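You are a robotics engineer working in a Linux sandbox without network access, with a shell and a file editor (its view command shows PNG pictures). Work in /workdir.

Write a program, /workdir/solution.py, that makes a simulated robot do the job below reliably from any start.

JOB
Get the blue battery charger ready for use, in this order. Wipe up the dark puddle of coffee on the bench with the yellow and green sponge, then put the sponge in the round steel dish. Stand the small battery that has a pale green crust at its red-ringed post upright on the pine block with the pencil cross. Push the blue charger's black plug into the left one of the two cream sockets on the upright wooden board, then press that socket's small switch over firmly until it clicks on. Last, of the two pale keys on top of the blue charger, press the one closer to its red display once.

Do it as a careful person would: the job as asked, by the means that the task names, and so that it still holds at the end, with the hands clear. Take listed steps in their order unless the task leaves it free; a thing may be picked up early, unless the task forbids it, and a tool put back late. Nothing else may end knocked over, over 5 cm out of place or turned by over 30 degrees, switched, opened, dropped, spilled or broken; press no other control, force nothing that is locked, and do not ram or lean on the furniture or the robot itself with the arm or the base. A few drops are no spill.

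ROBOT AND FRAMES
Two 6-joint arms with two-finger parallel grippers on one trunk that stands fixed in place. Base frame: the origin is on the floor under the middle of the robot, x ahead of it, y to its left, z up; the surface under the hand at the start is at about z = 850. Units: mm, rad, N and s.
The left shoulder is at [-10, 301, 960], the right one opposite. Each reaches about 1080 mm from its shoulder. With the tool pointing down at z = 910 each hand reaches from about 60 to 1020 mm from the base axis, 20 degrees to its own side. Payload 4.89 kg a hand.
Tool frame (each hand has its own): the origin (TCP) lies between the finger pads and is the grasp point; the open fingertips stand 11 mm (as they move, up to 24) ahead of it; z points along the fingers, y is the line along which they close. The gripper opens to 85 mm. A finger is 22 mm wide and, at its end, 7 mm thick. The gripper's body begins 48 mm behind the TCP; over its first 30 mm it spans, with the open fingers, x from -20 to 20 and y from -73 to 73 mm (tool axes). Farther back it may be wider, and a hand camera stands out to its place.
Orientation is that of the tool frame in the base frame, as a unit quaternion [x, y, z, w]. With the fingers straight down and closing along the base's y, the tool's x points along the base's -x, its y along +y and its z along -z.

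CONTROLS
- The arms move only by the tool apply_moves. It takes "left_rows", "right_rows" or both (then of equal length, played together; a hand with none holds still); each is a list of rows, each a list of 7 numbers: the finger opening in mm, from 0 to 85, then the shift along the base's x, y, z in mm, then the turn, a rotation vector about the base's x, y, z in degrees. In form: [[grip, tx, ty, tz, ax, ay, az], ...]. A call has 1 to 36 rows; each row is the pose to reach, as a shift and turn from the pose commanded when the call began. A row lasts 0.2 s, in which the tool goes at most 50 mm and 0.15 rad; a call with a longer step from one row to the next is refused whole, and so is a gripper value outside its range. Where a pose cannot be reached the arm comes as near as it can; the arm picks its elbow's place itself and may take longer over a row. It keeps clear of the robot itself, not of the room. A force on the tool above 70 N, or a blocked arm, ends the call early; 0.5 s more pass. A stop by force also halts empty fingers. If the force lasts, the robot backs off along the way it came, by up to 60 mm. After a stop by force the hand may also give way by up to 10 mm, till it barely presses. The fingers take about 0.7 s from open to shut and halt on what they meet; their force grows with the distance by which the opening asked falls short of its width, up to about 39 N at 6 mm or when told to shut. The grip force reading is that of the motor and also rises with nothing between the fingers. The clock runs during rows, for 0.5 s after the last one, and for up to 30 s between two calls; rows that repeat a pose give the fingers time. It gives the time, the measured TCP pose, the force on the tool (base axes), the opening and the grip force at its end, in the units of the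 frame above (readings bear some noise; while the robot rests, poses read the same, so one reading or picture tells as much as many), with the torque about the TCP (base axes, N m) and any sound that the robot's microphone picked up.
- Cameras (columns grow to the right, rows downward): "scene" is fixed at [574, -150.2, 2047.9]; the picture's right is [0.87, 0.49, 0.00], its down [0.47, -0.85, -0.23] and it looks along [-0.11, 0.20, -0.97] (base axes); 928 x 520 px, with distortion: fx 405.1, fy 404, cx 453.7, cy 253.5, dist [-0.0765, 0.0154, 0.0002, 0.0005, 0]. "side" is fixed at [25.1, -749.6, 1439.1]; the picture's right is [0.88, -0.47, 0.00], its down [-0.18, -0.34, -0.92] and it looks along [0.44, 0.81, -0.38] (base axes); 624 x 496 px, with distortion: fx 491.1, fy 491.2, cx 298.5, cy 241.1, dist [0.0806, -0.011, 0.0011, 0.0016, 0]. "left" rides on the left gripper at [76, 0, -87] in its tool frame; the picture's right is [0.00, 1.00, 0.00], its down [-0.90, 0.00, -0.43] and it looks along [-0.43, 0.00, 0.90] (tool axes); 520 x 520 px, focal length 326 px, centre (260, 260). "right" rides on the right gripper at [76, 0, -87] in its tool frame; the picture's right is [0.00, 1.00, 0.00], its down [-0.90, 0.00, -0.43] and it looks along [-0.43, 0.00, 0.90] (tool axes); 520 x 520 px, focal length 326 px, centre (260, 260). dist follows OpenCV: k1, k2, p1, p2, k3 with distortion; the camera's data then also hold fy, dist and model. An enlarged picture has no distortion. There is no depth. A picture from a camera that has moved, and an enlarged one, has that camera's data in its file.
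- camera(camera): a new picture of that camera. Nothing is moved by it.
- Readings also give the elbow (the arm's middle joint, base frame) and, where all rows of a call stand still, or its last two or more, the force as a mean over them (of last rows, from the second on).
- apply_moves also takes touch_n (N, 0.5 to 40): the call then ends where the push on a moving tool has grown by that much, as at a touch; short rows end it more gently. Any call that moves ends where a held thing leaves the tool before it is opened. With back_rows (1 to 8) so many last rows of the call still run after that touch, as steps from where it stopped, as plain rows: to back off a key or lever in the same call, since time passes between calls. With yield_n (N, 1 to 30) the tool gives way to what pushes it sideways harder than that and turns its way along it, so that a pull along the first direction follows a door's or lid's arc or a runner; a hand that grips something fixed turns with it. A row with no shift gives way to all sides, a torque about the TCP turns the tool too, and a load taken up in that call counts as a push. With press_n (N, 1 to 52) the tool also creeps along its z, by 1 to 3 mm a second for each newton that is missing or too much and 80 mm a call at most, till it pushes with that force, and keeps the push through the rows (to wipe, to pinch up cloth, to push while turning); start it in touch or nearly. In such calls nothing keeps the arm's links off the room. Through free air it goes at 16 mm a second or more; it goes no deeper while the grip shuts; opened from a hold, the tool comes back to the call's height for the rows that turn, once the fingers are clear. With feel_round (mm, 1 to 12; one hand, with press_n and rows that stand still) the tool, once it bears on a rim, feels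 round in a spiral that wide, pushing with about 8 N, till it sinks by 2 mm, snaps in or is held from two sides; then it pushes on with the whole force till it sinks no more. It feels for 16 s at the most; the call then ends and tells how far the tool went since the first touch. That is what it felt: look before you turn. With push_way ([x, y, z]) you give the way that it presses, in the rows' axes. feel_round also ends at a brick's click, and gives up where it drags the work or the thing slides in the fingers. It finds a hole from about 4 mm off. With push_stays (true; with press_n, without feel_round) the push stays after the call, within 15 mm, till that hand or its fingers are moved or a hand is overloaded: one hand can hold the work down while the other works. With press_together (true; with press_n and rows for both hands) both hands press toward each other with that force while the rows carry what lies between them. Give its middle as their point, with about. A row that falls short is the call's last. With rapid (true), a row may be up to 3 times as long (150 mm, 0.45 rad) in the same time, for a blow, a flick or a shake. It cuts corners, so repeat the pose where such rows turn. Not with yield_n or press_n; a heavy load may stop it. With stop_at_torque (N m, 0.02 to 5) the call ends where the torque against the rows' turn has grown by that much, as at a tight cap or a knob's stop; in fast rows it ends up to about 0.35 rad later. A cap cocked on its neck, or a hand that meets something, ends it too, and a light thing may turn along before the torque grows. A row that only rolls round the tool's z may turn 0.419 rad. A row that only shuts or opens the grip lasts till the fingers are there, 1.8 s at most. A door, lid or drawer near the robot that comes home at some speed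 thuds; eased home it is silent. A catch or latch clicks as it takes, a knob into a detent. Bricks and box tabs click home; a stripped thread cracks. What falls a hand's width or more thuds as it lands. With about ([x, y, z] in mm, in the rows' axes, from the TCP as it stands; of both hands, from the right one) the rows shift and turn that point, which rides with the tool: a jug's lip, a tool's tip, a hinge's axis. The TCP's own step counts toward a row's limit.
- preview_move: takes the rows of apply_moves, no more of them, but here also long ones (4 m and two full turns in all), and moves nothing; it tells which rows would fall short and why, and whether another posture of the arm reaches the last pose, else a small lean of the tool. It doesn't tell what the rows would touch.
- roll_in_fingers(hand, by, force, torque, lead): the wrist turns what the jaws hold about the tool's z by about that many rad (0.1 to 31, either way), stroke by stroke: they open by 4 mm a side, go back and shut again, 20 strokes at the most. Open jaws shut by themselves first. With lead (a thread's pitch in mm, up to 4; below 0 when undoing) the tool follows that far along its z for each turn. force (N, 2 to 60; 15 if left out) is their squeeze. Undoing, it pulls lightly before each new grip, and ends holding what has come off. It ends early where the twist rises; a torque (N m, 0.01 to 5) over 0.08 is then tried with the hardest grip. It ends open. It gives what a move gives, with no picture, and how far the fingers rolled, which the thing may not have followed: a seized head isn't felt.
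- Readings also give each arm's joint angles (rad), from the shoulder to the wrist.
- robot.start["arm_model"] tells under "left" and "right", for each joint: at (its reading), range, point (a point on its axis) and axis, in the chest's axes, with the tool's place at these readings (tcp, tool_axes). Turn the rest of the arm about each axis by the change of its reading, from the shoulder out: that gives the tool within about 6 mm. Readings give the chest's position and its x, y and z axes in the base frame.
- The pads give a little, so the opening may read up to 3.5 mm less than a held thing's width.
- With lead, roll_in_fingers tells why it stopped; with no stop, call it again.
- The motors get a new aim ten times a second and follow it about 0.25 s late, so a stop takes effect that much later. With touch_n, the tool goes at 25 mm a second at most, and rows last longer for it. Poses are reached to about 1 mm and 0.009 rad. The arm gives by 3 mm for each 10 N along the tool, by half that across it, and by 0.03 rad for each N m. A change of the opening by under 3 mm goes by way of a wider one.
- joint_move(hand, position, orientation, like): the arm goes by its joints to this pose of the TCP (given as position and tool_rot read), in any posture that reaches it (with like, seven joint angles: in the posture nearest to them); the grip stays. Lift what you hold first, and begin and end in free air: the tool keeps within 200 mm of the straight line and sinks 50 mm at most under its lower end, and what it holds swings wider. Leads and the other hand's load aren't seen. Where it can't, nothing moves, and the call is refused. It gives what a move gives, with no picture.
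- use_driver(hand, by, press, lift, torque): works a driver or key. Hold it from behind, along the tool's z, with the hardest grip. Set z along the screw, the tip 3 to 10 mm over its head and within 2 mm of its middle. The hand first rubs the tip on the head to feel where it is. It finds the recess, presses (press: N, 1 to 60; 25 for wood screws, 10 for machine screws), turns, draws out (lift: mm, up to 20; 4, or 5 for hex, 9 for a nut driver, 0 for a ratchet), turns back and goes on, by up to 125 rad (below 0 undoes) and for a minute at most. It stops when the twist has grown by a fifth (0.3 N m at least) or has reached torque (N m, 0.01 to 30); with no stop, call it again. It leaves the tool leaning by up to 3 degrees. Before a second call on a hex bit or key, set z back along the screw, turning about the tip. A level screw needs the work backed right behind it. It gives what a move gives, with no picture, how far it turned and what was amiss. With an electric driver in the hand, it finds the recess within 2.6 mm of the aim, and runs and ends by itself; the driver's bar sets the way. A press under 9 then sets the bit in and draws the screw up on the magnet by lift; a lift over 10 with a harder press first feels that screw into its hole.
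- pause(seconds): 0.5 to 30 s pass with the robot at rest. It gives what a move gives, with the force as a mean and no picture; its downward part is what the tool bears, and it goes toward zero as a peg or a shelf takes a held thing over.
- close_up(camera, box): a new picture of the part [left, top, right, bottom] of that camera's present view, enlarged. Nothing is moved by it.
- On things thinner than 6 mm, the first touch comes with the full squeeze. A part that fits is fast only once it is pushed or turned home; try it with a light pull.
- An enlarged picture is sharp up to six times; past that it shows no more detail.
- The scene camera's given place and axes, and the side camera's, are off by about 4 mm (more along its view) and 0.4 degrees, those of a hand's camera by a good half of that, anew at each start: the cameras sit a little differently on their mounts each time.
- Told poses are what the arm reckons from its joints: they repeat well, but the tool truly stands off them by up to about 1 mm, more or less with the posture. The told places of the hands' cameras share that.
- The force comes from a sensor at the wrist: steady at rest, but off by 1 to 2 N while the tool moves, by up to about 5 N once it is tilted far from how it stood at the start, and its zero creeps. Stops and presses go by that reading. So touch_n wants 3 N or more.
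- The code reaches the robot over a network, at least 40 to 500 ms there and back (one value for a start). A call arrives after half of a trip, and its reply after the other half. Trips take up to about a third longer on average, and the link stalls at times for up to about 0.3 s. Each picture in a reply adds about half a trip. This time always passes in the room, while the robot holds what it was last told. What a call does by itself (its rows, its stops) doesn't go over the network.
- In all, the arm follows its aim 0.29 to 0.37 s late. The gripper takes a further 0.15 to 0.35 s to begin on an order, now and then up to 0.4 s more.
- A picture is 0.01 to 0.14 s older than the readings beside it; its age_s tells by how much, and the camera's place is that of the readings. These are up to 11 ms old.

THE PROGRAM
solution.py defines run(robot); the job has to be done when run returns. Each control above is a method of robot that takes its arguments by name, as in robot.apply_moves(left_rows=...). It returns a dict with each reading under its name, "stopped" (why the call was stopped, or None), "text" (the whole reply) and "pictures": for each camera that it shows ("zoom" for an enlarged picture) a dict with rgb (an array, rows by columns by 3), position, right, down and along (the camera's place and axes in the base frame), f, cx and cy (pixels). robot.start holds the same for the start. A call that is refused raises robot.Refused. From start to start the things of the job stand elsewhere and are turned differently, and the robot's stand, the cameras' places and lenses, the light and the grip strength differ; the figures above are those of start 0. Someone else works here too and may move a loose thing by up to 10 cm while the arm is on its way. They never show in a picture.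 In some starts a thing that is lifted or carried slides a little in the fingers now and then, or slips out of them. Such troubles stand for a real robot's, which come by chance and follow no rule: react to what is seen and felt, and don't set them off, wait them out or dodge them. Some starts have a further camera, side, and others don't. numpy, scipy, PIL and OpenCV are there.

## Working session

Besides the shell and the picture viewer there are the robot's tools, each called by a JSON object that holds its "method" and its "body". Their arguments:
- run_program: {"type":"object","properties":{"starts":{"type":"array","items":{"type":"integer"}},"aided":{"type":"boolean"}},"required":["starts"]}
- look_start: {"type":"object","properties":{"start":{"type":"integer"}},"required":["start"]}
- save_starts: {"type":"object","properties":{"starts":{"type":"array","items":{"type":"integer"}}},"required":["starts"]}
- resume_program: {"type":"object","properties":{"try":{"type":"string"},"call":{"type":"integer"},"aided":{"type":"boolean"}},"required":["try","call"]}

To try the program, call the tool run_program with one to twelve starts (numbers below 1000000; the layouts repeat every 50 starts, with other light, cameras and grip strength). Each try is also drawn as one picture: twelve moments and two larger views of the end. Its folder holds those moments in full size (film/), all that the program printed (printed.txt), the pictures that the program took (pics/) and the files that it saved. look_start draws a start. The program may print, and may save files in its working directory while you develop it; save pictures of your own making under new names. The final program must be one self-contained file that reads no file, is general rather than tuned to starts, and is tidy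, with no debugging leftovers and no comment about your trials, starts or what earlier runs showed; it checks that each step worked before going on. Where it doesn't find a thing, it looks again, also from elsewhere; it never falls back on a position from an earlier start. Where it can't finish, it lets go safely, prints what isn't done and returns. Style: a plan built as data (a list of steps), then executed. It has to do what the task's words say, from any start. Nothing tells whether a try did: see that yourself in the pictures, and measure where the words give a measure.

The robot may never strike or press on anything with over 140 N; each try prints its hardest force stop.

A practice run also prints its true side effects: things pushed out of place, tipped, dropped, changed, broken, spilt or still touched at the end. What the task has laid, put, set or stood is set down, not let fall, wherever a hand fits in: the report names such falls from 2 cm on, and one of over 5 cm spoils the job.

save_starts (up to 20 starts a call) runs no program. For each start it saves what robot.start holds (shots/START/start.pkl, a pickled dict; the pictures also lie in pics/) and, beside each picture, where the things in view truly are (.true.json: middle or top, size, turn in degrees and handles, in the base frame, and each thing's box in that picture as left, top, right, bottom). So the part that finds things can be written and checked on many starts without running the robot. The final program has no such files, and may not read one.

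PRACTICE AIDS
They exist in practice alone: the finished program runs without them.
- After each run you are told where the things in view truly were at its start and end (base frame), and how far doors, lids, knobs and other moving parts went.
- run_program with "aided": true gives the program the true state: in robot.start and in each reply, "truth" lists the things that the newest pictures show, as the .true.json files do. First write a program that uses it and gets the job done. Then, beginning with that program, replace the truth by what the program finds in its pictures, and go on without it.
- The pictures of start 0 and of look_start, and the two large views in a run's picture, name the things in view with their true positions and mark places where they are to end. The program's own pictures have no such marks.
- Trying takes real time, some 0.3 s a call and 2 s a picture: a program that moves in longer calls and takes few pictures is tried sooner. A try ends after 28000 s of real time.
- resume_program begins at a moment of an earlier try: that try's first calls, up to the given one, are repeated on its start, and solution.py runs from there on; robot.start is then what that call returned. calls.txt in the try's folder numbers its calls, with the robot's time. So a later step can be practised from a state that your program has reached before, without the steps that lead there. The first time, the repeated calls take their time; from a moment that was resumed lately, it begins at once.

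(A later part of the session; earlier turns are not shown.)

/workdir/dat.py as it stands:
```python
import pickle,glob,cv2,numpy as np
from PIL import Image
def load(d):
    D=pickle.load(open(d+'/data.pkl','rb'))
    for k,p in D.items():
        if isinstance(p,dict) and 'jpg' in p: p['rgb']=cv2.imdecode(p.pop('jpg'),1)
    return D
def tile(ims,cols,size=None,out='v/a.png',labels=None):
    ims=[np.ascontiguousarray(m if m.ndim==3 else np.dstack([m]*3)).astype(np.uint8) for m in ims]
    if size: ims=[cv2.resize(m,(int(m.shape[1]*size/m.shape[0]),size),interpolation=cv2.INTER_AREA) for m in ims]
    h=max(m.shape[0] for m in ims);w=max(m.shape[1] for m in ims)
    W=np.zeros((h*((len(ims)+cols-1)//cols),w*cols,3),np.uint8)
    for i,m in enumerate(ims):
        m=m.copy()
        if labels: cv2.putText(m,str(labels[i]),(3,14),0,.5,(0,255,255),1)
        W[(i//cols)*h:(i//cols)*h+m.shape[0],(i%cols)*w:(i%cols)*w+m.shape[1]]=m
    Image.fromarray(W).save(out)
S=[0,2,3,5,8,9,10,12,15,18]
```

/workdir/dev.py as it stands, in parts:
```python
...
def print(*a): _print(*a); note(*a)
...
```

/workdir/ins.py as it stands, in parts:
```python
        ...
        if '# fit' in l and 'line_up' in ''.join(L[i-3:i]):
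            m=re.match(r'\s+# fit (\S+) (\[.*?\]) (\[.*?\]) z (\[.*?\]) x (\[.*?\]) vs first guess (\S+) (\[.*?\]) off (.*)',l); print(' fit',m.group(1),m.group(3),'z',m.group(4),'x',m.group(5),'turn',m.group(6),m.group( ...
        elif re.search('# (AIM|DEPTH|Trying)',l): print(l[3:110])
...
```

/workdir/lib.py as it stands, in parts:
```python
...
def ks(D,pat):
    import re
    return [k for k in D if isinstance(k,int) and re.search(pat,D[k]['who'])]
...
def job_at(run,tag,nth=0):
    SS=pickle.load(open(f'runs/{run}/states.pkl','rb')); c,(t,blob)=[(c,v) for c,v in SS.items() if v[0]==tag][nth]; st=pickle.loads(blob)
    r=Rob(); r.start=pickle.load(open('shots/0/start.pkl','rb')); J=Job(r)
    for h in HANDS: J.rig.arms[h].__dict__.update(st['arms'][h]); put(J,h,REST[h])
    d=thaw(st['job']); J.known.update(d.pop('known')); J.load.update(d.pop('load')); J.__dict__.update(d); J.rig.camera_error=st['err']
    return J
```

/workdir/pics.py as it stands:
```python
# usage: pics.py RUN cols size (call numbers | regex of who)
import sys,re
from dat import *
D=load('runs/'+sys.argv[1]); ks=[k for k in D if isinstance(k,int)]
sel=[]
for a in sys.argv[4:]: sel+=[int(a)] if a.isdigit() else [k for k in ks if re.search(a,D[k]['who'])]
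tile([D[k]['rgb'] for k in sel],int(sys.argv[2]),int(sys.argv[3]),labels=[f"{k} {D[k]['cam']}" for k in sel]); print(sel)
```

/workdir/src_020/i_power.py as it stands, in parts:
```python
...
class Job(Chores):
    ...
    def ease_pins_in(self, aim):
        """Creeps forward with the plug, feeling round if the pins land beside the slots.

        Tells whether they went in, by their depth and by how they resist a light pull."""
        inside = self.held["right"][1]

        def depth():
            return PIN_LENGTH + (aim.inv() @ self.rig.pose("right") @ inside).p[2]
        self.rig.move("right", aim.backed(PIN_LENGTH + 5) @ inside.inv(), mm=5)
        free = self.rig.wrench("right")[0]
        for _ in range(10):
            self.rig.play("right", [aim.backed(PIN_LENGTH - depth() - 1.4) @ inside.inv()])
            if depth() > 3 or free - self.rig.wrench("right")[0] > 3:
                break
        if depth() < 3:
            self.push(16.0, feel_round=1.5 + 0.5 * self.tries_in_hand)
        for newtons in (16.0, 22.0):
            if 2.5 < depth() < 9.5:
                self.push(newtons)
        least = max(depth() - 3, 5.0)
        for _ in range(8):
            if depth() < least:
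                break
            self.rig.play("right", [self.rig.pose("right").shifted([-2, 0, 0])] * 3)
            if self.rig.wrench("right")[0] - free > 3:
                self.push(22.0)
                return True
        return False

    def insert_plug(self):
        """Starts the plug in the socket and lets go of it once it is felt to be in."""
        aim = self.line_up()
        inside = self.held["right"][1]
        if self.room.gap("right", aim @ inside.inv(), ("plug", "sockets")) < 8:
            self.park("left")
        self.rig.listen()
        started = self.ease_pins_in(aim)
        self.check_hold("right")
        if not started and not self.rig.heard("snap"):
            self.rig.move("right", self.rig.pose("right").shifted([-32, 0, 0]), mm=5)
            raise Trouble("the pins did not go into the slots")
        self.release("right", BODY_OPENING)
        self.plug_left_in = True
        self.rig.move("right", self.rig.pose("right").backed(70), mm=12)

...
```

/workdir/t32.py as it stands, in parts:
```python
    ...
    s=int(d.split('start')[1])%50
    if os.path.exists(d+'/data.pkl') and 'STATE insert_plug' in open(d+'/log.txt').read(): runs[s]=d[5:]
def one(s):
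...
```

```bash
cd /workdir; grep -n "# fit\|STOP\|o0.0\|draw_plug_clear.*touch_n': 12" runs/023_start119/log.txt | sed -n 12,60p | cut -c1-150; python3 pics.py 023_start119 4 330 69 108 117 135 146 148 150 152 156 158 170 172 2>&1 | tail -2; grep " pic " runs/023_start119/log.txt | sed -n 36,62p | cut -c1-90
```

```text
194:162 t398.1 r [474.1, -18.5, 938.4] F[-1.0, -0.7, 3.3] T[0.03, 0.04, 0.0] o0.0/17.2  set_grip < draw_plug_clear < take_plug < plug_in  
195:163 t401.9 r [532.0, -34.0, 941.2] F[0.0, 0.0, 2.2] T[0.05, 0.01, -0.01] o0.0/16.6 {'touch_n': 12.0} feel < draw_plug_clear < take_plug < plug_in 
211:   # fit 0.79 [0.83 0.77 0.6 ] [441.09 -41.25 876.98] z [ 0.37 -0.28  0.89] x [ 0.92  0.25 -0.3 ] vs first guess 20.67 [ 5.54 -7.22 -2.17] off [0.
221:186 t458.9 r [464.5, -29.9, 910.8] F[-0.6, -1.1, 3.3] T[0.01, 0.03, 0.0] o32.9/0.2 {'touch_n': 5.0} feel < draw_plug_clear < take_plug < plug_in S
239:   # fit 0.68 [0.76 0.45 0.63] [493.33 -11.48 877.49] z [ 0.19 -0.56  0.8 ] x [ 0.92 -0.18 -0.34] vs first guess 32.32 [-0.64 -6.71 -1.66] off [0.
248:210 t517.6 r [518.4, -8.8, 932.2] F[-1.9, -0.5, 3.5] T[0.03, 0.09, -0.03] o31.8/1.0 {'touch_n': 5.0} feel < draw_plug_clear < take_plug < plug_in 
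249:211 t519.7 r [519.5, -8.9, 931.6] F[-0.9, -0.4, 2.9] T[0.11, 0.11, -0.01] o0.0/17.0  set_grip < draw_plug_clear < take_plug < plug_in  
250:212 t523.5 r [550.1, -61.3, 935.2] F[-0.8, -0.4, 1.8] T[0.07, 0.03, 0.01] o0.0/16.3 {'touch_n': 12.0} feel < draw_plug_clear < take_plug < plug_in
266:   # fit 0.76 [0.83 0.68 0.56] [450.71 -86.14 876.87] z [ 0.46 -0.28  0.84] x [ 0.84  0.44 -0.32] vs first guess 26.63 [ 4.83 -4.87 -0.23] off [0.
275:234 t580.7 r [470.3, -68.8, 911.4] F[0.2, -1.4, 2.6] T[0.05, 0.09, 0.01] o31.8/0.3 {'touch_n': 5.0} feel < draw_plug_clear < take_plug < plug_in S
293:   # fit 0.67 [0.74 0.5  0.62] [496.64 -26.16 877.35] z [ 0.24 -0.55  0.8 ] x [ 0.94 -0.08 -0.34] vs first guess 30.39 [-1.89 -7.45 -1.25] off [0.
302:258 t641.8 r [522.3, -21.7, 915.4] F[1.1, -0.6, 0.8] T[0.05, 0.12, 0.02] o32.6/0.3 {'touch_n': 5.0} feel < draw_plug_clear < take_plug < plug_in S
320:   # fit 0.65 [0.72 0.44 0.63] [509.17 -43.66 877.31] z [ 0.22 -0.6   0.77] x [ 0.93 -0.1  -0.34] vs first guess 33.61 [-3.35 -7.7  -2.8 ] off [0.
329:282 t701.1 r [535.2, -39.2, 928.6] F[0.3, -0.9, 1.1] T[0.09, 0.09, 0.02] o32.9/0.6 {'touch_n': 5.0} feel < draw_plug_clear < take_plug < plug_in S
330:283 t703.1 r [535.0, -39.2, 928.3] F[-0.5, -1.1, 1.8] T[0.17, 0.08, 0.02] o0.0/17.2  set_grip < draw_plug_clear < take_plug < plug_in  
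331:284 t706.9 r [565.5, 13.3, 931.1] F[0.3, -1.2, 0.2] T[0.19, 0.03, 0.03] o0.0/16.9 {'touch_n': 12.0} feel < draw_plug_clear < take_plug < plug_in  
347:   # fit 0.72 [0.78 0.58 0.61] [477.34 -58.63 877.4 ] z [ 0.38 -0.42  0.83] x [ 0.93  0.18 -0.33] vs first guess 27.55 [ 1.17 -8.19 -0.25] off [0.
356:306 t762.4 r [501.1, -47.7, 911.1] F[-0.4, -1.0, 2.5] T[0.07, 0.09, 0.01] o31.8/0.4 {'touch_n': 5.0} feel < draw_plug_clear < take_plug < plug_in 
374:   # fit 0.7 [0.76 0.53 0.64] [508.21  -5.88 877.34] z [ 0.14 -0.63  0.77] x [ 0.91 -0.22 -0.34] vs first guess 33.71 [-5.35 -7.58 -1.27] off [0.6
383:330 t821.9 r [534.3, -4.4, 930.1] F[0.0, -1.0, 1.0] T[0.11, 0.04, 0.01] o32.6/0.8 {'touch_n': 5.0} feel < draw_plug_clear < take_plug < plug_in ST
384:331 t823.8 r [534.6, -5.0, 930.7] F[-0.4, -1.0, 1.5] T[0.17, 0.1, 0.02] o0.0/15.1  set_grip < draw_plug_clear < take_plug < plug_in  
385:332 t827.6 r [534.9, -64.9, 933.7] F[0.0, 0.1, 0.2] T[0.07, 0.05, 0.0] o0.0/15.4 {'touch_n': 12.0} feel < draw_plug_clear < take_plug < plug_in  
401:   # fit 0.72 [0.79 0.59 0.61] [498.29 -68.28 877.4 ] z [ 0.34 -0.43  0.83] x [ 0.94  0.11 -0.33] vs first guess 27.4 [ 0.48 -6.16  1.25] off [0.1
410:354 t882.6 r [523.1, -59.5, 911.3] F[0.3, -1.8, 1.8] T[0.15, 0.15, 0.02] o32.6/0.8 {'touch_n': 5.0} feel < draw_plug_clear < take_plug < plug_in S
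428:   # fit 0.73 [0.77 0.65 0.66] [509.96   5.19 877.36] z [ 0.11 -0.65  0.76] x [ 0.9  -0.25 -0.34] vs first guess 34.29 [-5.56 -6.89 -2.75] off [0.
438:379 t942.2 r [536.2, 5.9, 929.1] F[0.6, -1.1, 0.6] T[0.13, 0.1, 0.02] o31.4/0.4 {'touch_n': 5.0} feel < draw_plug_clear < take_plug < plug_in STOP
439:380 t944.2 r [536.9, 6.6, 929.8] F[-0.7, -0.9, 1.3] T[0.15, 0.02, 0.03] o0.0/17.1  set_grip < draw_plug_clear < take_plug < plug_in  
440:381 t948.0 r [536.8, -54.2, 932.1] F[0.4, -0.1, 0.5] T[0.11, 0.11, 0.03] o0.0/16.7 {'touch_n': 12.0} feel < draw_plug_clear < take_plug < plug_in 
[69, 108, 117, 135, 146, 148, 150, 152, 156, 158, 170, 172]
114 pic left close_picture < view_along < measure_held_plug < line_up < insert_plug
116 pic left close_picture < view_along < measure_held_plug < line_up < insert_plug
117 pic right close_picture < measure_held_plug < line_up < insert_plug < plug_in
130 pic left close_picture < view_along < measure_held_plug < line_up < insert_plug
132 pic left close_picture < view_along < measure_held_plug < line_up < insert_plug
134 pic left close_picture < view_along < measure_held_plug < line_up < insert_plug
135 pic right close_picture < measure_held_plug < line_up < insert_plug < plug_in
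146 pic right picture < look < measure_lying_plug < take_plug < plug_in
148 pic right close_picture < view_along < measure_lying_plug < take_plug < plug_in
150 pic right close_picture < view_along < measure_lying_plug < take_plug < plug_in
152 pic right close_picture < view_along < measure_lying_plug < take_plug < plug_in
154 pic right close_picture < view_along < draw_plug_clear < take_plug < plug_in
156 pic right close_picture < view_along < draw_plug_clear < take_plug < plug_in
158 pic right close_picture < view_along < draw_plug_clear < take_plug < plug_in
170 pic right picture < look < measure_lying_plug < take_plug < plug_in
172 pic right close_picture < view_along < measure_lying_plug < take_plug < plug_in
174 pic right close_picture < view_along < measure_lying_plug < take_plug < plug_in
176 pic right close_picture < view_along < measure_lying_plug < take_plug < plug_in
178 pic right close_picture < view_along < draw_plug_clear < take_plug < plug_in
181 pic right close_picture < view_along < draw_plug_clear < take_plug < plug_in
183 pic right close_picture < view_along < draw_plug_clear < take_plug < plug_in
195 pic right picture < look < measure_lying_plug < take_plug < plug_in
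197 pic right close_picture < view_along < measure_lying_plug < take_plug < plug_in
199 pic right close_picture < view_along < measure_lying_plug < take_plug < plug_in
201 pic right close_picture < view_along < measure_lying_plug < take_plug < plug_in
203 pic right close_picture < view_along < draw_plug_clear < take_plug < plug_in
205 pic right close_picture < view_along < draw_plug_clear < take_plug < plug_in
```

View /workdir/v/a.png

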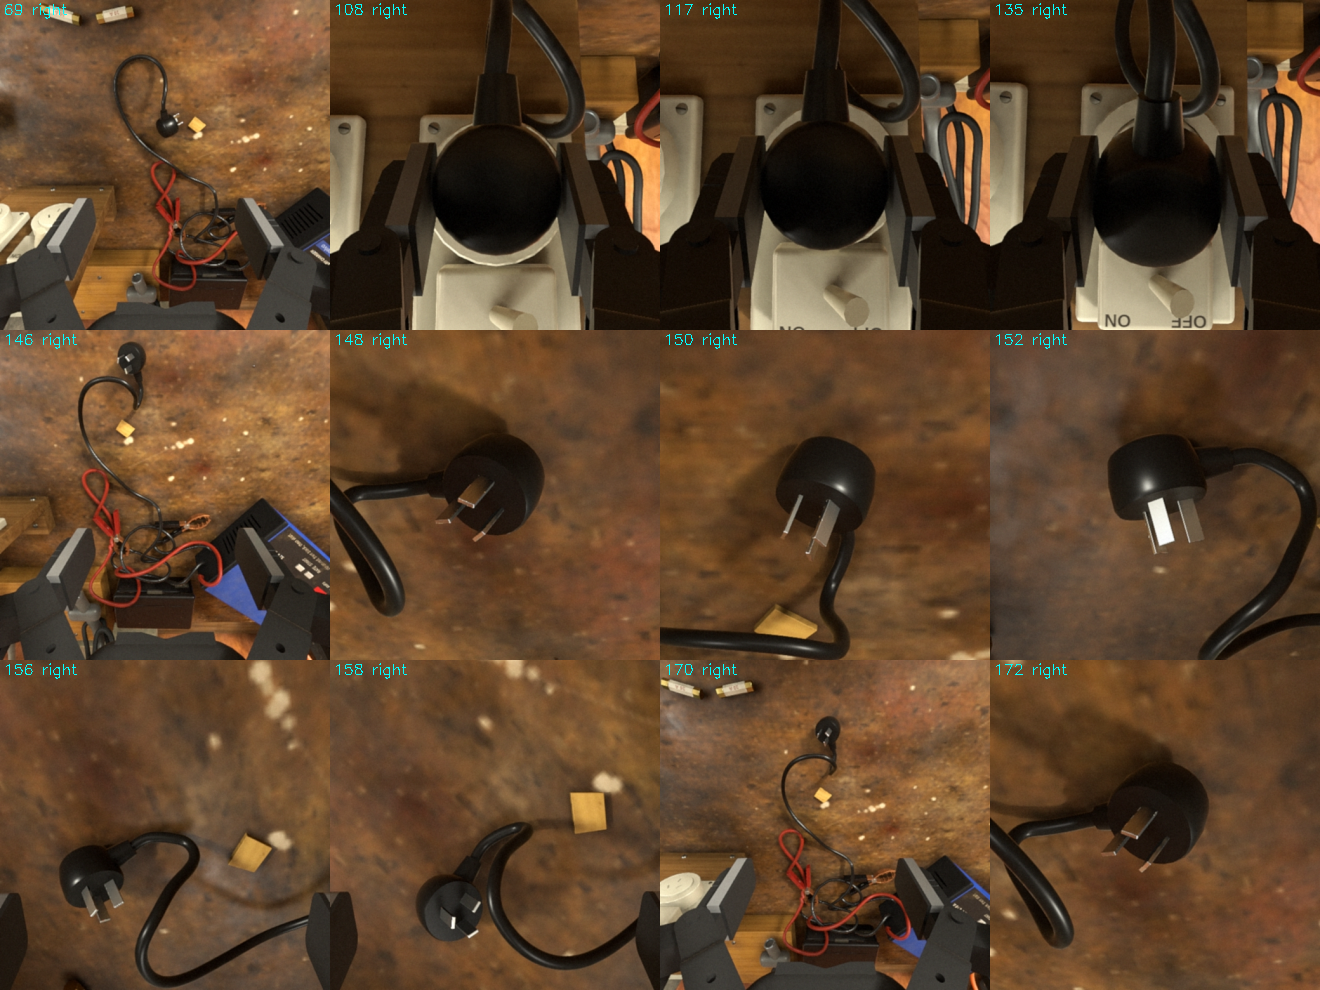

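```bash
cd /workdir; cat > t40.py <<'E'
from lib import *
import sys,re
ims=[]
for r in sys.argv[1:]:
    d='runs/'+r; D=load(d); txt=open(d+'/log.txt').read()
    k=ks(D,'look < measure_lying_plug')[0]; a=ks(D,'view_along < measure_held_plug < line_up')
    F=re.findall(r'F(\[[^\]]*\]) T(\[[^\]]*\]) o\S+\s+line_up',txt)[0]
    print(r,F,re.findall(r'vs first guess (\S+)',txt[txt.index('STATE insert_plug'):])[:4],txt.count('feel_round'),txt.count('did not go'))
    for kk in (k,a[0],a[1]):
        im=cv2.resize(D[kk]['rgb'],(215,215),interpolation=cv2.INTER_AREA); im=(255*(im/255.)**0.7).astype(np.uint8)
        cv2.putText(im,r.replace('_start',' '),(2,12),0,0.45,(0,255,255),1); ims.append(im)
while len(ims)%6: ims.append(ims[0]*0)
cv2.imwrite('v/a.png',np.vstack([np.hstack(ims[i:i+6]) for i in range(0,len(ims),6)])[...,::-1])
E
python3 t40.py 015_start19 023_start119 015_start55 020_start105 015_start65 020_start115 015_start68 023_start118 017_start27 020_start177 015_start62 023_start112
```

```text
015_start19 ('[1.1, -3.8, -2.2]', '[0.43, -0.24, 0.5]') ['1.4', '0.95'] 1 1
023_start119 ('[-2.0, -0.9, 2.0]', '[0.31, 0.18, 0.26]') ['5.88', '4.17', '25.85', '21.79'] 1 1
015_start55 ('[-0.7, -0.6, -2.8]', '[0.15, -0.45, 0.11]') ['1.76', '1.91'] 0 1
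020_start105 ('[1.1, 2.0, -1.7]', '[-0.16, -0.01, -0.2]') ['3.46'] 1 0
015_start65 ('[2.4, 0.6, 1.9]', '[0.11, 0.32, -0.03]') ['1.48'] 1 0
020_start115 ('[-2.2, 0.6, -0.3]', '[0.08, -0.09, 0.04]') ['2.79', '13.44', '1.21'] 2 1
015_start68 ('[0.1, -0.4, 1.2]', '[0.05, 0.07, 0.16]') ['1.6'] 1 0
023_start118 ('[-0.6, -0.1, 0.1]', '[0.06, 0.05, -0.14]') ['2.51'] 1 0
017_start27 ('[1.8, 0.7, 2.3]', '[-0.01, 0.46, 0.02]') ['1.48'] 1 0
020_start177 ('[1.0, 1.4, 4.3]', '[0.12, 0.88, 0.08]') ['1.17'] 0 0
015_start62 ('[-2.2, 1.6, 1.5]', '[0.08, 0.12, 0.01]') ['0.96'] 1 0
023_start112 ('[-0.9, -4.4, -1.7]', '[0.44, -0.11, 0.51]') ['9.93', '2.51'] 1 0
```

View /workdir/v/a.png

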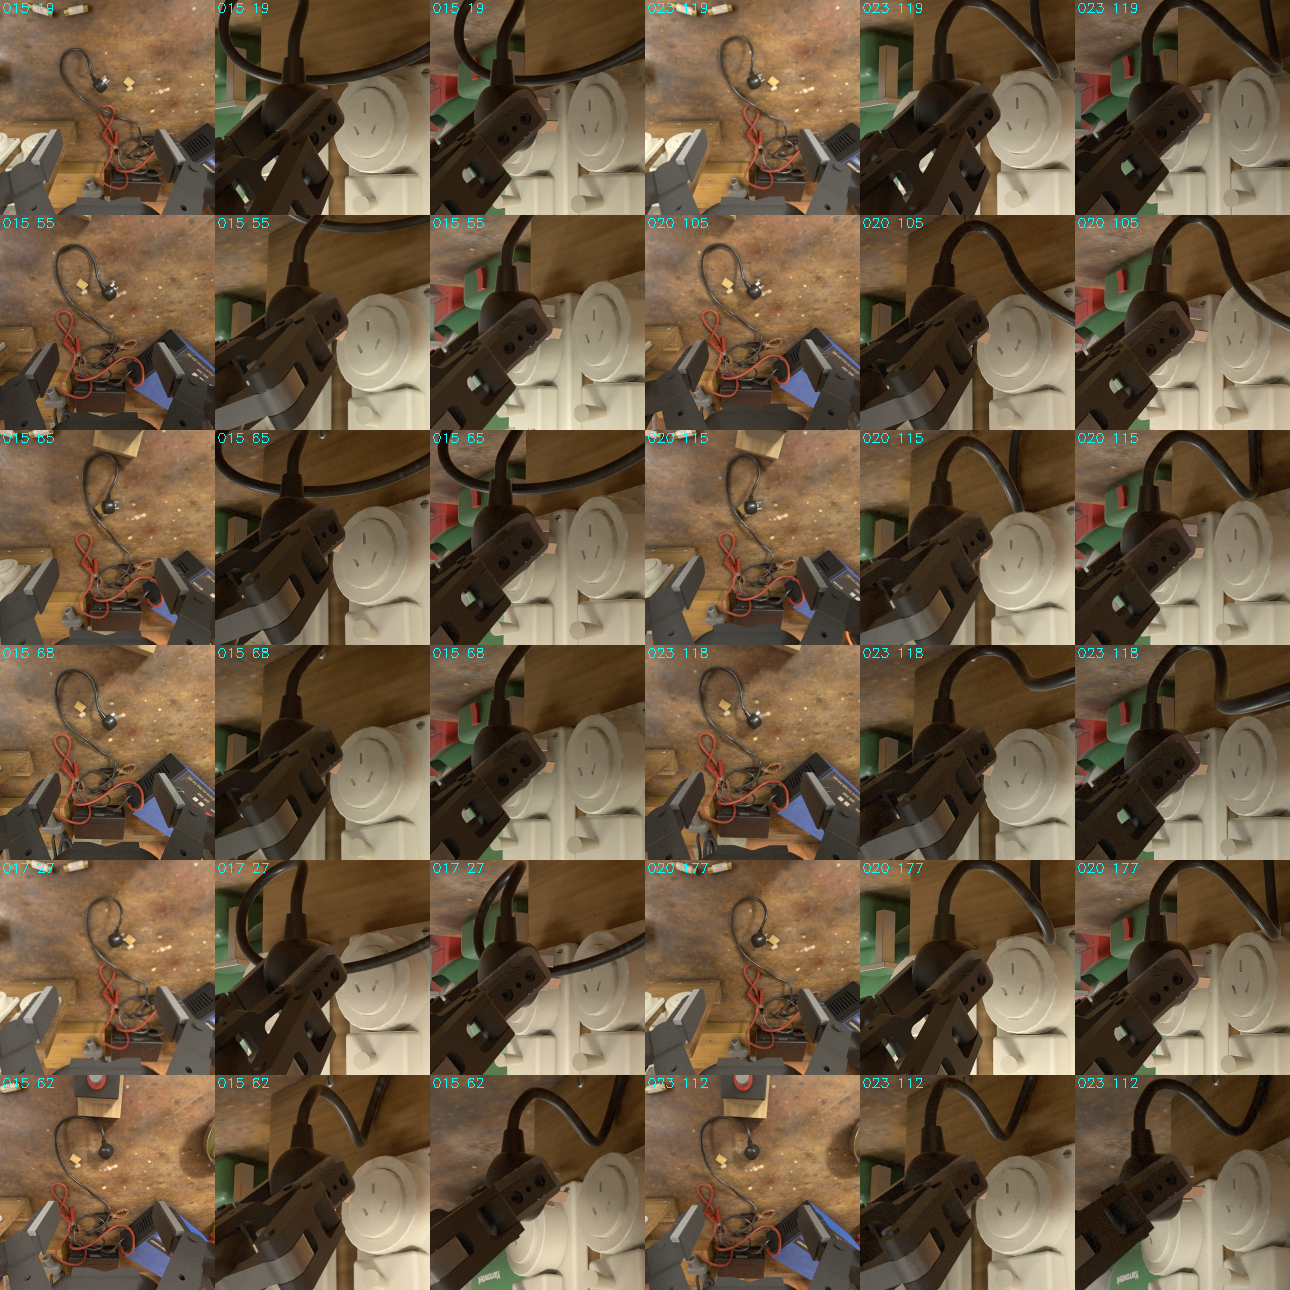

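```bash
cd /workdir; sed -n 1,150p src/d_plug.py
```

```text
# ---------------------------------------------------------------- the plug's shape and pose
# Plug frame: origin in the middle of its face, z along the pins, x toward the sleeve of the lead.

PLUG_MIDDLE = vec(0, 0, -12.7)
PIN_LENGTH = 16.7
PINS = ((9.1, 0.0, 0.0), (-3.9, 6.8, 30.0), (-3.9, -6.8, -30.0))     # x, y, turn


def plug_parts(profile=((0, 17.3), (1.5, 18.1), (6, 18.25), (11, 18.2), (19.5, 16.8), (22, 15.6), (23.3, 13.5), (25.2, 7.0)),
               sleeve=((16, 6.85), (32, 5.1))):
    """The plug as convex parts: body, sleeve and three pins."""
    body = np.vstack([np.c_[ring(radius), np.full(48, -depth)] for depth, radius in profile])
    cone = np.vstack([np.c_[np.full(24, x), ring(radius, 24)] for x, radius in sleeve]) + PLUG_MIDDLE
    blade = corners((-3.15, -0.78, 0), (3.15, 0.78, PIN_LENGTH))
    return [body, cone] + [Pose((x, y, 0), turn("z", angle))(blade) for x, y, angle in PINS]


PLUG_PARTS = plug_parts()
LEAD_START = np.vstack([np.c_[np.full(12, x), ring(radius, 12)] for x, radius in ((30, 4.0), (44, 5.0))]) + PLUG_MIDDLE


def finger_parts(tool, opening):
    """Both fingers as convex parts in the base frame."""
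    reach = tip_reach(opening)
    return [tool(corners((-11.5, side * (opening / 2 - 0.3), -60), (11.5, side * (opening / 2 + 14), reach + 0.5)))
            for side in (-1, 1)]


def inside_hull(pixels, hull, margin):
    edge = np.roll(hull, -1, 0) - hull
    outward = np.stack([edge[:, 1], -edge[:, 0]], 1) / np.maximum(np.linalg.norm(edge, axis=1), 1e-6)[:, None]
    return (pixels @ outward.T - (hull * outward).sum(1)).max(1) < margin


def plug_outline(view, plug, blockers, with_pins):
    """Points of the plug's visible outline (plug frame), their outward normals in the picture, and their part."""
    scale = view.scale(plug.p)
    hulls, orders = [], []
    for solid in [plug(part) for part in PLUG_PARTS + [LEAD_START]] + blockers:
        pixels = view.project(solid)
        orders.append(cv2.convexHull(pixels.astype(np.float32), returnPoints=False)[:, 0])
        hulls.append(pixels[orders[-1]])
    points, normals, labels = [], [], []
    for index in range(len(PLUG_PARTS) if with_pins else 2):
        hull, solid = hulls[index], PLUG_PARTS[index][orders[index]]
        edge = np.roll(hull, -1, 0) - hull
        length = np.maximum(np.linalg.norm(edge, axis=1), 1e-6)
        begin = np.r_[0, np.cumsum(length)]
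        along = np.arange(0.3 * scale, begin[-1], scale * (1.4 if index == 0 else 1.0))
        k = np.searchsorted(begin, along, side="right") - 1
        share = ((along - begin[k]) / length[k])[:, None]
        pixels = hull[k] + share * edge[k]
        keep = sample(view.clear, pixels, cv2.INTER_NEAREST) > 0
        for other, cover in enumerate(hulls):
            if other != index:
                keep &= ~inside_hull(pixels, cover, 0.5 * scale)
        points.append((solid[k] + share * (np.roll(solid, -1, 0)[k] - solid[k]))[keep])
        normals.append((np.stack([edge[k, 1], -edge[k, 0]], 1) / length[k, None])[keep])
        labels.append(np.full(keep.sum(), index))
    return np.vstack(points), np.vstack(normals), np.concatenate(labels)


class PlugFit:
    """Fits the plug's outline to several views.

    Each view has offsets of its own (mm): two by which it is off, within its slack, and one by which its edges spread."""

    def __init__(self, views, blockers=(), slack=None):
        self.views, self.blockers = views, list(blockers)
        self.tones = [log_tones(view) for view in views]
        self.slack = slack or [1.5] * len(views)

    def measure(self, index, plug, offset, reach, with_pins):
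        view = self.views[index]
        seen = plug.shifted(offset[:2] @ view.axes[:2])
        points, normals, labels = plug_outline(view, seen, self.blockers, with_pins)
        scale = view.scale(plug.p)
        if len(points) == 0:
            return np.zeros((0, 3)), np.zeros((0, 3)), np.zeros(0), np.zeros(0), labels
        gaps, clarity = edge_offsets(self.tones[index], view.project(seen(points)), normals, max(reach * scale, 3.0),
                                     (labels < 2).astype(float))
        rays = seen(points) - view.at
        depth = rays @ view.axes[2]
        across = normals @ view.axes[:2]
        across = across - view.axes[2] * ((across * rays).sum(1) / depth)[:, None]
        gaps = gaps * depth / view.f[0] - offset[2] * (labels < 2)
        return points @ plug.R.T, across, gaps, np.clip((clarity - 0.03) / 0.12, 0, 1), labels

    def refine(self, plug, reaches, offsets=None):
        count = len(self.views)
        offsets = np.zeros((count, 3)) if offsets is None else offsets.copy()
        for reach in reaches:
            rows, gaps, weights = [], [], []
            for index, view in enumerate(self.views):
                arms, across, gap, weight, labels = self.measure(index, plug, offsets[index], reach, reach < 1.3)
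                row = np.zeros((len(gap), 6 + 3 * count))
                row[:, :6] = np.c_[across, np.cross(arms, across)]
                row[:, 6 + 3 * index:9 + 3 * index] = np.c_[across @ view.axes[:2].T, labels < 2]
                rows.append(row), gaps.append(gap), weights.append(weight * np.where(labels < 2, 1, 0.6))
            rows, gaps, weights = np.vstack(rows), np.concatenate(gaps), np.concatenate(weights)
            noise = max(0.2 * reach, 0.12)
            stiffness = np.r_[[1 / 8.0 ** 2] * 3, [1 / 0.15 ** 2] * 3, np.ravel([(slack, slack, 0.2) for slack in self.slack]) ** -2.0]
            pull = np.r_[np.zeros(6), -offsets.ravel()] * stiffness
            step = np.zeros(rows.shape[1])
            for width in (3.0, 1.5, 1.0, 1.0):
                w = 0.25 * weights / (1 + ((gaps - rows @ step) / (width * noise)) ** 2) / noise ** 2
                step = np.linalg.solve((rows.T * w) @ rows + np.diag(stiffness), (rows.T * w) @ gaps + pull)
            plug, offsets = plug.nudged(step), offsets + step[6:].reshape(count, 3)
        return plug, offsets

    def match(self, plug, offsets):
        """The share of the outline that lies on edges: of the body, the sleeve and the pins."""
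        hits, labels = [], []
        for index in range(len(self.views)):
            _, _, gaps, weights, label = self.measure(index, plug, offsets[index], 1.2, True)
            hits.append(weights * np.exp(-0.5 * (gaps / 0.3) ** 2)), labels.append(np.minimum(label, 2))
        hits, labels = np.concatenate(hits), np.concatenate(labels)
        return np.array([(hits[labels == part].sum() + prior) / ((labels == part).sum() + 10)
                         for part, prior in enumerate((0, 3, 4))])

    def best(self, guesses, keep=4):
        """The best fitting pose from any of the guesses, and how well it matches (0 to 1)."""
        def rated(found):
            return [(float(self.match(*f) @ [0.65, 0.2, 0.15]), k, f) for k, f in enumerate(found)]
        rough = sorted(rated([self.refine(guess, (4.0, 3.0, 2.0, 1.5)) for guess in guesses]), reverse=True)
        fine = rated([self.refine(f[0], (1.5, 1.5, 1.2, 1.0, 0.8, 0.8), f[1]) for _, _, f in rough[:keep]])
        score, _, (plug, self.offsets) = max(fine)
        return plug, score


def plug_shift(view, plug, blockers=()):
    """How far, across the line of sight, the plug shows from where it should be; None if it is not there."""
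    fit = PlugFit([view], blockers, [3.0])
    seen, offsets = fit.refine(plug, (4.0, 3.0, 2.0, 1.5, 1.0))
    across = view.axes[:2]
    shift = (offsets[0, :2] + across @ (seen(PLUG_MIDDLE) - plug(PLUG_MIDDLE))) @ across
    return shift if fit.match(seen, offsets)[0] > 0.4 else None


def black_depth(view, point):
    """For each pixel, how deep (mm) it lies within something black."""
    scale = view.scale(point)
    rgb = cv2.GaussianBlur(view.rgb.astype(np.float32), (0, 0), 0.3 * scale)
    mask = cv2.morphologyEx(blackness(rgb, wood_colour(rgb)).astype(np.uint8), cv2.MORPH_CLOSE, disc(0.8 * scale))
    mask = fill_glints(mask > 0, 250 * scale ** 2) & (view.clear > 0)
    return cv2.distanceTransform(np.pad(mask, 1).astype(np.uint8), cv2.DIST_L2, 5)[1:-1, 1:-1] / scale
```

```bash
cd /workdir; awk '/STATE see_all_holds/{f=1} f' runs/023_start120/log.txt | head -32 | cut -c1-170 | sed 's/F\[.*\] o/o/'; echo; grep -n -B9 "no clear way" runs/023_start120/log.txt | cut -c1-170| sed 's/F\[.*\] o/o/'; echo; grep  "# fit\|close_on\|SHIFT\|missed" runs/023_start113/log.txt | sed -n 3,16p | cut -c1-150
```

```text
   # STATE see_all_holds call 188 t 453.8
189 t458.4 l [330.4, 565.3, 1052.5] o85.2/0.0  travel_to_any < locate < see_all_holds  
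190 pic left picture < look < locate < see_all_holds
191 pic left picture < look < sponge_in_dish < see_all_holds
192 t462.1 l [359.5, 440.1, 1259.7] o85.2/0.1  park < see_all_holds  
193 t465.8 r [471.0, 2.6, 1134.3] o85.2/0.1  travel_to_any < locate < battery_on_block < see_all_holds  
194 pic right picture < look < locate < battery_on_block < see_all_holds
195 t470.4 r [722.9, -288.2, 1094.9] o85.2/0.1  travel_to_any < locate < stand_battery < see_all_holds  
196 pic right picture < look < locate < stand_battery < see_all_holds
197 t473.9 l [379.6, 280.4, 1299.6] o85.2/0.0  search < locate < stand_battery < see_all_holds  
198 pic left picture < look < search < locate < stand_battery < see_all_holds
199 t479.2 r [379.5, -286.1, 1299.1] o85.2/0.0  search < locate < stand_battery < see_all_holds  
200 pic right picture < look < search < locate < stand_battery < see_all_holds
201 t483.1 r [440.3, -369.1, 1280.8] o85.2/0.1  search < locate < stand_battery < see_all_holds  
202 pic right picture < look < search < locate < stand_battery < see_all_holds
203 t487.8 l [420.3, 100.0, 1220.5] o85.2/0.1  search < locate < stand_battery < see_all_holds  
204 pic left picture < look < search < locate < stand_battery < see_all_holds
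205 t493.2 l [400.0, 519.8, 1219.5] o85.2/0.0  search < locate < stand_battery < see_all_holds  
206 pic left picture < look < search < locate < stand_battery < see_all_holds
207 t498.2 r [722.8, -297.0, 1094.6] o85.2/0.0  travel_to_any < locate < stand_battery < see_all_holds  
208 pic right picture < look < locate < stand_battery < see_all_holds
209 t501.9 l [380.0, 280.5, 1299.7] o85.2/0.1  search < locate < stand_battery < see_all_holds  
210 pic left picture < look < search < locate < stand_battery < see_all_holds
211 t507.0 r [380.1, -285.0, 1299.6] o85.2/0.1  search < locate < stand_battery < see_all_holds  
212 pic right picture < look < search < locate < stand_battery < see_all_holds
213 t510.7 r [440.1, -370.6, 1280.3] o85.2/0.0  search < locate < stand_battery < see_all_holds  
214 pic right picture < look < search < locate < stand_battery < see_all_holds
215 t515.0 l [419.9, 99.7, 1220.6] o85.2/0.0  search < locate < stand_battery < see_all_holds  
216 pic left picture < look < search < locate < stand_battery < see_all_holds
217 t520.6 l [400.0, 520.5, 1219.9] o85.2/0.0  search < locate < stand_battery < see_all_holds  
218 pic left picture < look < search < locate < stand_battery < see_all_holds
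219 t525.9 r [722.1, -296.2, 1095.1] o85.2/0.0  travel_to_any < locate < stand_battery < see_all_holds  

98-   # WINDING -206.32
99-84 t194.5 l [596.7, 46.4, 1059.5] o12.8/32.5  hand_over < plug_in  
100-85 t197.5 l [605.5, 58.9, 1062.3] o13.2/32.5  hand_over < plug_in  
101-86 t201.2 r [464.8, 17.2, 1155.6] o84.8/0.0  travel_to_any < view_along < measure_held_plug < hand_over < plug_in  
102-87 pic right close_picture < view_along < measure_held_plug < hand_over < plug_in
103-88 t205.2 r [566.9, -37.3, 1175.4] o84.8/0.2  travel_to_any < view_along < measure_held_plug < hand_over < plug_in  
104-89 pic right close_picture < view_along < measure_held_plug < hand_over < plug_in
105-90 pic left close_picture < measure_held_plug < hand_over < plug_in
106-   # fit 0.69 [0.75 0.45 0.75] [ 558.17   42.63 1056.83] z [-0.25 -0.64 -0.72] x [ 0.96 -0.08 -0.26] vs first guess 6.12 [-2.65  1.68  0.6 ] off [1.16 1.52 0.11]
107:   # Trying to push the plug into the left socket: the right hand has no clear way.

   # fit 0.66 [0.69 0.66 0.54] [580.88 -18.16 866.47] z [ 0.63  0.65 -0.43] x [-0.63  0.75  0.2 ] vs first guess 115.42 [  6.72   9.04 -19.  ] off [0.
   # SHIFT [-0.3  -0.52  0.05]
83 t193.6 l [551.4, -3.5, 895.5] F[0.7, -0.1, 3.4] T[0.0, 0.08, 0.01] o0.0/29.2  set_grip < close_on < grasp_plug < take_plug < plug_in  
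84 t195.4 l [551.4, -3.7, 894.2] F[0.9, 0.1, 0.3] T[0.04, 0.1, 0.01] o30.0/0.0  set_grip < close_on < grasp_plug < take_plug < plug_in  
   # Trying to push the plug into the left socket: the left hand missed the plug.
   # fit 0.66 [0.67 0.66 0.62] [595.29 -19.08 866.82] z [ 0.59  0.69 -0.42] x [-0.68  0.71  0.21] vs first guess 116.9 [  8.28   8.04 -18.86] off [0.1
   # SHIFT [-0.79  0.03  0.25]
104 t251.0 l [564.3, -5.6, 895.1] F[0.6, -0.6, 1.3] T[0.02, 0.09, 0.01] o0.0/31.2  set_grip < close_on < grasp_plug < take_plug < plug_in  
105 t253.0 l [564.0, -5.5, 894.7] F[1.1, -0.6, 1.1] T[0.08, 0.11, 0.03] o30.0/0.1  set_grip < close_on < grasp_plug < take_plug < plug_in  
   # Trying to push the plug into the left socket: the left hand missed the plug.
   # fit 0.64 [0.66 0.65 0.49] [617.63 -15.6  866.8 ] z [ 0.63  0.66 -0.42] x [-0.65  0.74  0.18] vs first guess 115.22 [  6.24   8.31 -18.87] off [0.
   # SHIFT [-0.29 -0.19 -0.09]
125 t306.2 l [581.4, 6.5, 891.7] F[-0.4, -0.6, 0.1] T[0.12, -0.04, 0.04] o13.3/38.7  set_grip < close_on < grasp_plug < take_plug < plug_in  
   # fit 0.64 [0.71 0.46 0.58] [ 546.11  -16.98 1011.54] z [ 0.57  0.3  -0.77] x [-0.46  0.89  0.  ] vs first guess 2.6 [ 0.18 -1.07 -0.86] off [0.74 
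```

```bash
cd /workdir; grep -n "block\|Trying" runs/023_start120/log.txt | grep -v "see_all\|stand_battery" | head -5 | cut -c1-300; awk '/no clear way/{f=1} f' runs/023_start120/log.txt | head -24 | grep -v " pic " | cut -c1-150| sed 's/F\[.*\] o/o/'; grep "pic " runs/023_start113/log.txt | grep "take_plug" | cut -c1-60 | head -12; python3 pics.py 023_start113 4 300 73 75 79 101 >/dev/null
```

```text
8:   # {'charger': [830.0, 309.0, 942.0], 'puddle': [508.0, 150.0, 850.0], 'sponge': [390.0, 155.0, 881.0], 'dish': [330.0, 565.0, 892.0], 'block': [455.0, -29.0, 885.0], 'sockets': [635.0, -249.0, 986.0], 'battery': [502.0, -269.0, 944.0], 'plug': [571.0, 1.0, 867.0]} {'left': array([0.12101837, 1.
107:   # Trying to push the plug into the left socket: the right hand has no clear way.
282:   # Trying to see that the sponge and the battery have stayed in place: could not get a good look at the block.
343:   # Trying to see that the sponge and the battery have stayed in place: could not get a good look at the block.
404:   # Trying to see that the sponge and the battery have stayed in place: could not get a good look at the block.
   # Trying to push the plug into the left socket: the right hand has no clear way.
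91 t208.5 r [567.0, -37.1, 1175.2] o84.8/0.0 {'seconds': 1.0} recover  
92 t209.8 r [567.0, -37.1, 1175.1] o84.8/0.1  set_grip < recover  
93 t214.1 r [339.6, -420.3, 1260.2] o84.8/0.1  park < put_back < look_afresh  
94 t218.5 l [574.8, -21.6, 938.3] o12.8/32.9  travel_to_any < put_back < look_afresh  
95 t222.1 l [574.8, -21.8, 893.9] o12.8/32.8 {'touch_n': 4.0} feel < set_down < put_back < look_afresh STOP s
   # WINDING -73.04
96 t224.1 l [574.8, -21.8, 894.1] o40.8/0.0  set_grip < release < release < set_down < put_back < look_afresh  
97 t226.4 l [577.9, -53.2, 978.1] o40.8/0.1  set_down < put_back < look_afresh  
98 t228.6 l [577.9, -53.1, 978.1] o84.8/0.0  set_grip < set_down < put_back < look_afresh  
99 t233.0 l [379.7, 280.2, 1299.9] o84.8/0.1  search < look_afresh  
101 t242.4 r [379.7, -284.4, 1300.4] o84.8/0.0  search < look_afresh  
103 t247.1 r [439.8, -370.5, 1279.5] o84.8/0.0  search < look_afresh  
105 t251.7 l [420.4, 99.9, 1220.1] o85.2/0.0  search < look_afresh  
107 t257.0 l [399.5, 519.8, 1220.0] o85.2/0.1  search < look_afresh  
   # STATE take_plug call 108 t 257.0
109 t260.8 l [360.5, 440.3, 1259.8] o84.8/0.0  park < take_plug < plug_in  
110 t264.6 r [570.8, 21.0, 1119.8] o84.8/0.0  travel_to_any < measure_lying_plug < take_plug < plug_in  
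70 pic right picture < look < measure_lying_plug < take_plug
72 pic right close_picture < view_along < measure_lying_plug
74 pic right close_picture < view_along < measure_lying_plug
76 pic right close_picture < view_along < measure_lying_plug
79 pic left close_picture < grasp_plug < take_plug < plug_in
91 pic right picture < look < measure_lying_plug < take_plug
93 pic right close_picture < view_along < measure_lying_plug
95 pic right close_picture < view_along < measure_lying_plug
97 pic right close_picture < view_along < measure_lying_plug
100 pic left close_picture < grasp_plug < take_plug < plug_i
112 pic right picture < look < measure_lying_plug < take_plu
114 pic right close_picture < view_along < measure_lying_pluTraceback (most recent call last):
  File "/workdir/pics.py", line 7, in <module>
    tile([D[k]['rgb'] for k in sel],int(sys.argv[2]),int(sys.argv[3]),labels=[f"{k} {D[k]['cam']}" for k in sel]); print(sel)
          ~^^^
KeyError: 73
```

```bash
cd /workdir; python3 pics.py 023_start113 4 280 70 72 74 76 79 100 112 121 ; sed -n 86,92p runs/023_start113/log.txt | cut -c1-170; python3 - <<'E'
from lib import *
J=job_at('023_start120','take_plug',1); print({k:v.p.round().tolist() for k,v in J.known.items()})
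E
```

```text
[70, 72, 74, 76, 79, 100, 112, 121]
76 pic right close_picture < view_along < measure_lying_plug < take_plug < plug_in
   # fit 0.66 [0.69 0.66 0.54] [580.88 -18.16 866.47] z [ 0.63  0.65 -0.43] x [-0.63  0.75  0.2 ] vs first guess 115.42 [  6.72   9.04 -19.  ] off [0.41 0.24 0.15]
77 t179.0 r [339.9, -419.8, 1260.0] F[0.9, 0.6, 0.3] T[-0.09, 0.13, 0.0] o84.7/0.1  park < take_plug < plug_in  
78 t183.4 l [548.6, -8.7, 969.2] F[0.3, 0.4, -0.3] T[-0.07, 0.06, 0.03] o84.7/0.1  grasp_plug < take_plug < plug_in  
79 pic left close_picture < grasp_plug < take_plug < plug_in
   # SHIFT [-0.3  -0.52  0.05]
80 t186.3 l [548.7, -8.5, 969.3] F[0.3, -0.1, -0.3] T[-0.01, 0.05, 0.02] o31.9/0.1  set_grip < grasp_plug < take_plug < plug_in  
{'charger': [830.0, 309.0, 942.0], 'puddle': [507.0, 150.0, 850.0], 'sponge': [335.0, 574.0, 881.0], 'dish': [330.0, 566.0, 892.0], 'block': [722.0, -288.0, 885.0], 'sockets': [631.0, -249.0, 986.0], 'battery': [471.0, 3.0, 944.0], 'plug': [571.0, 21.0, 868.0]}
```

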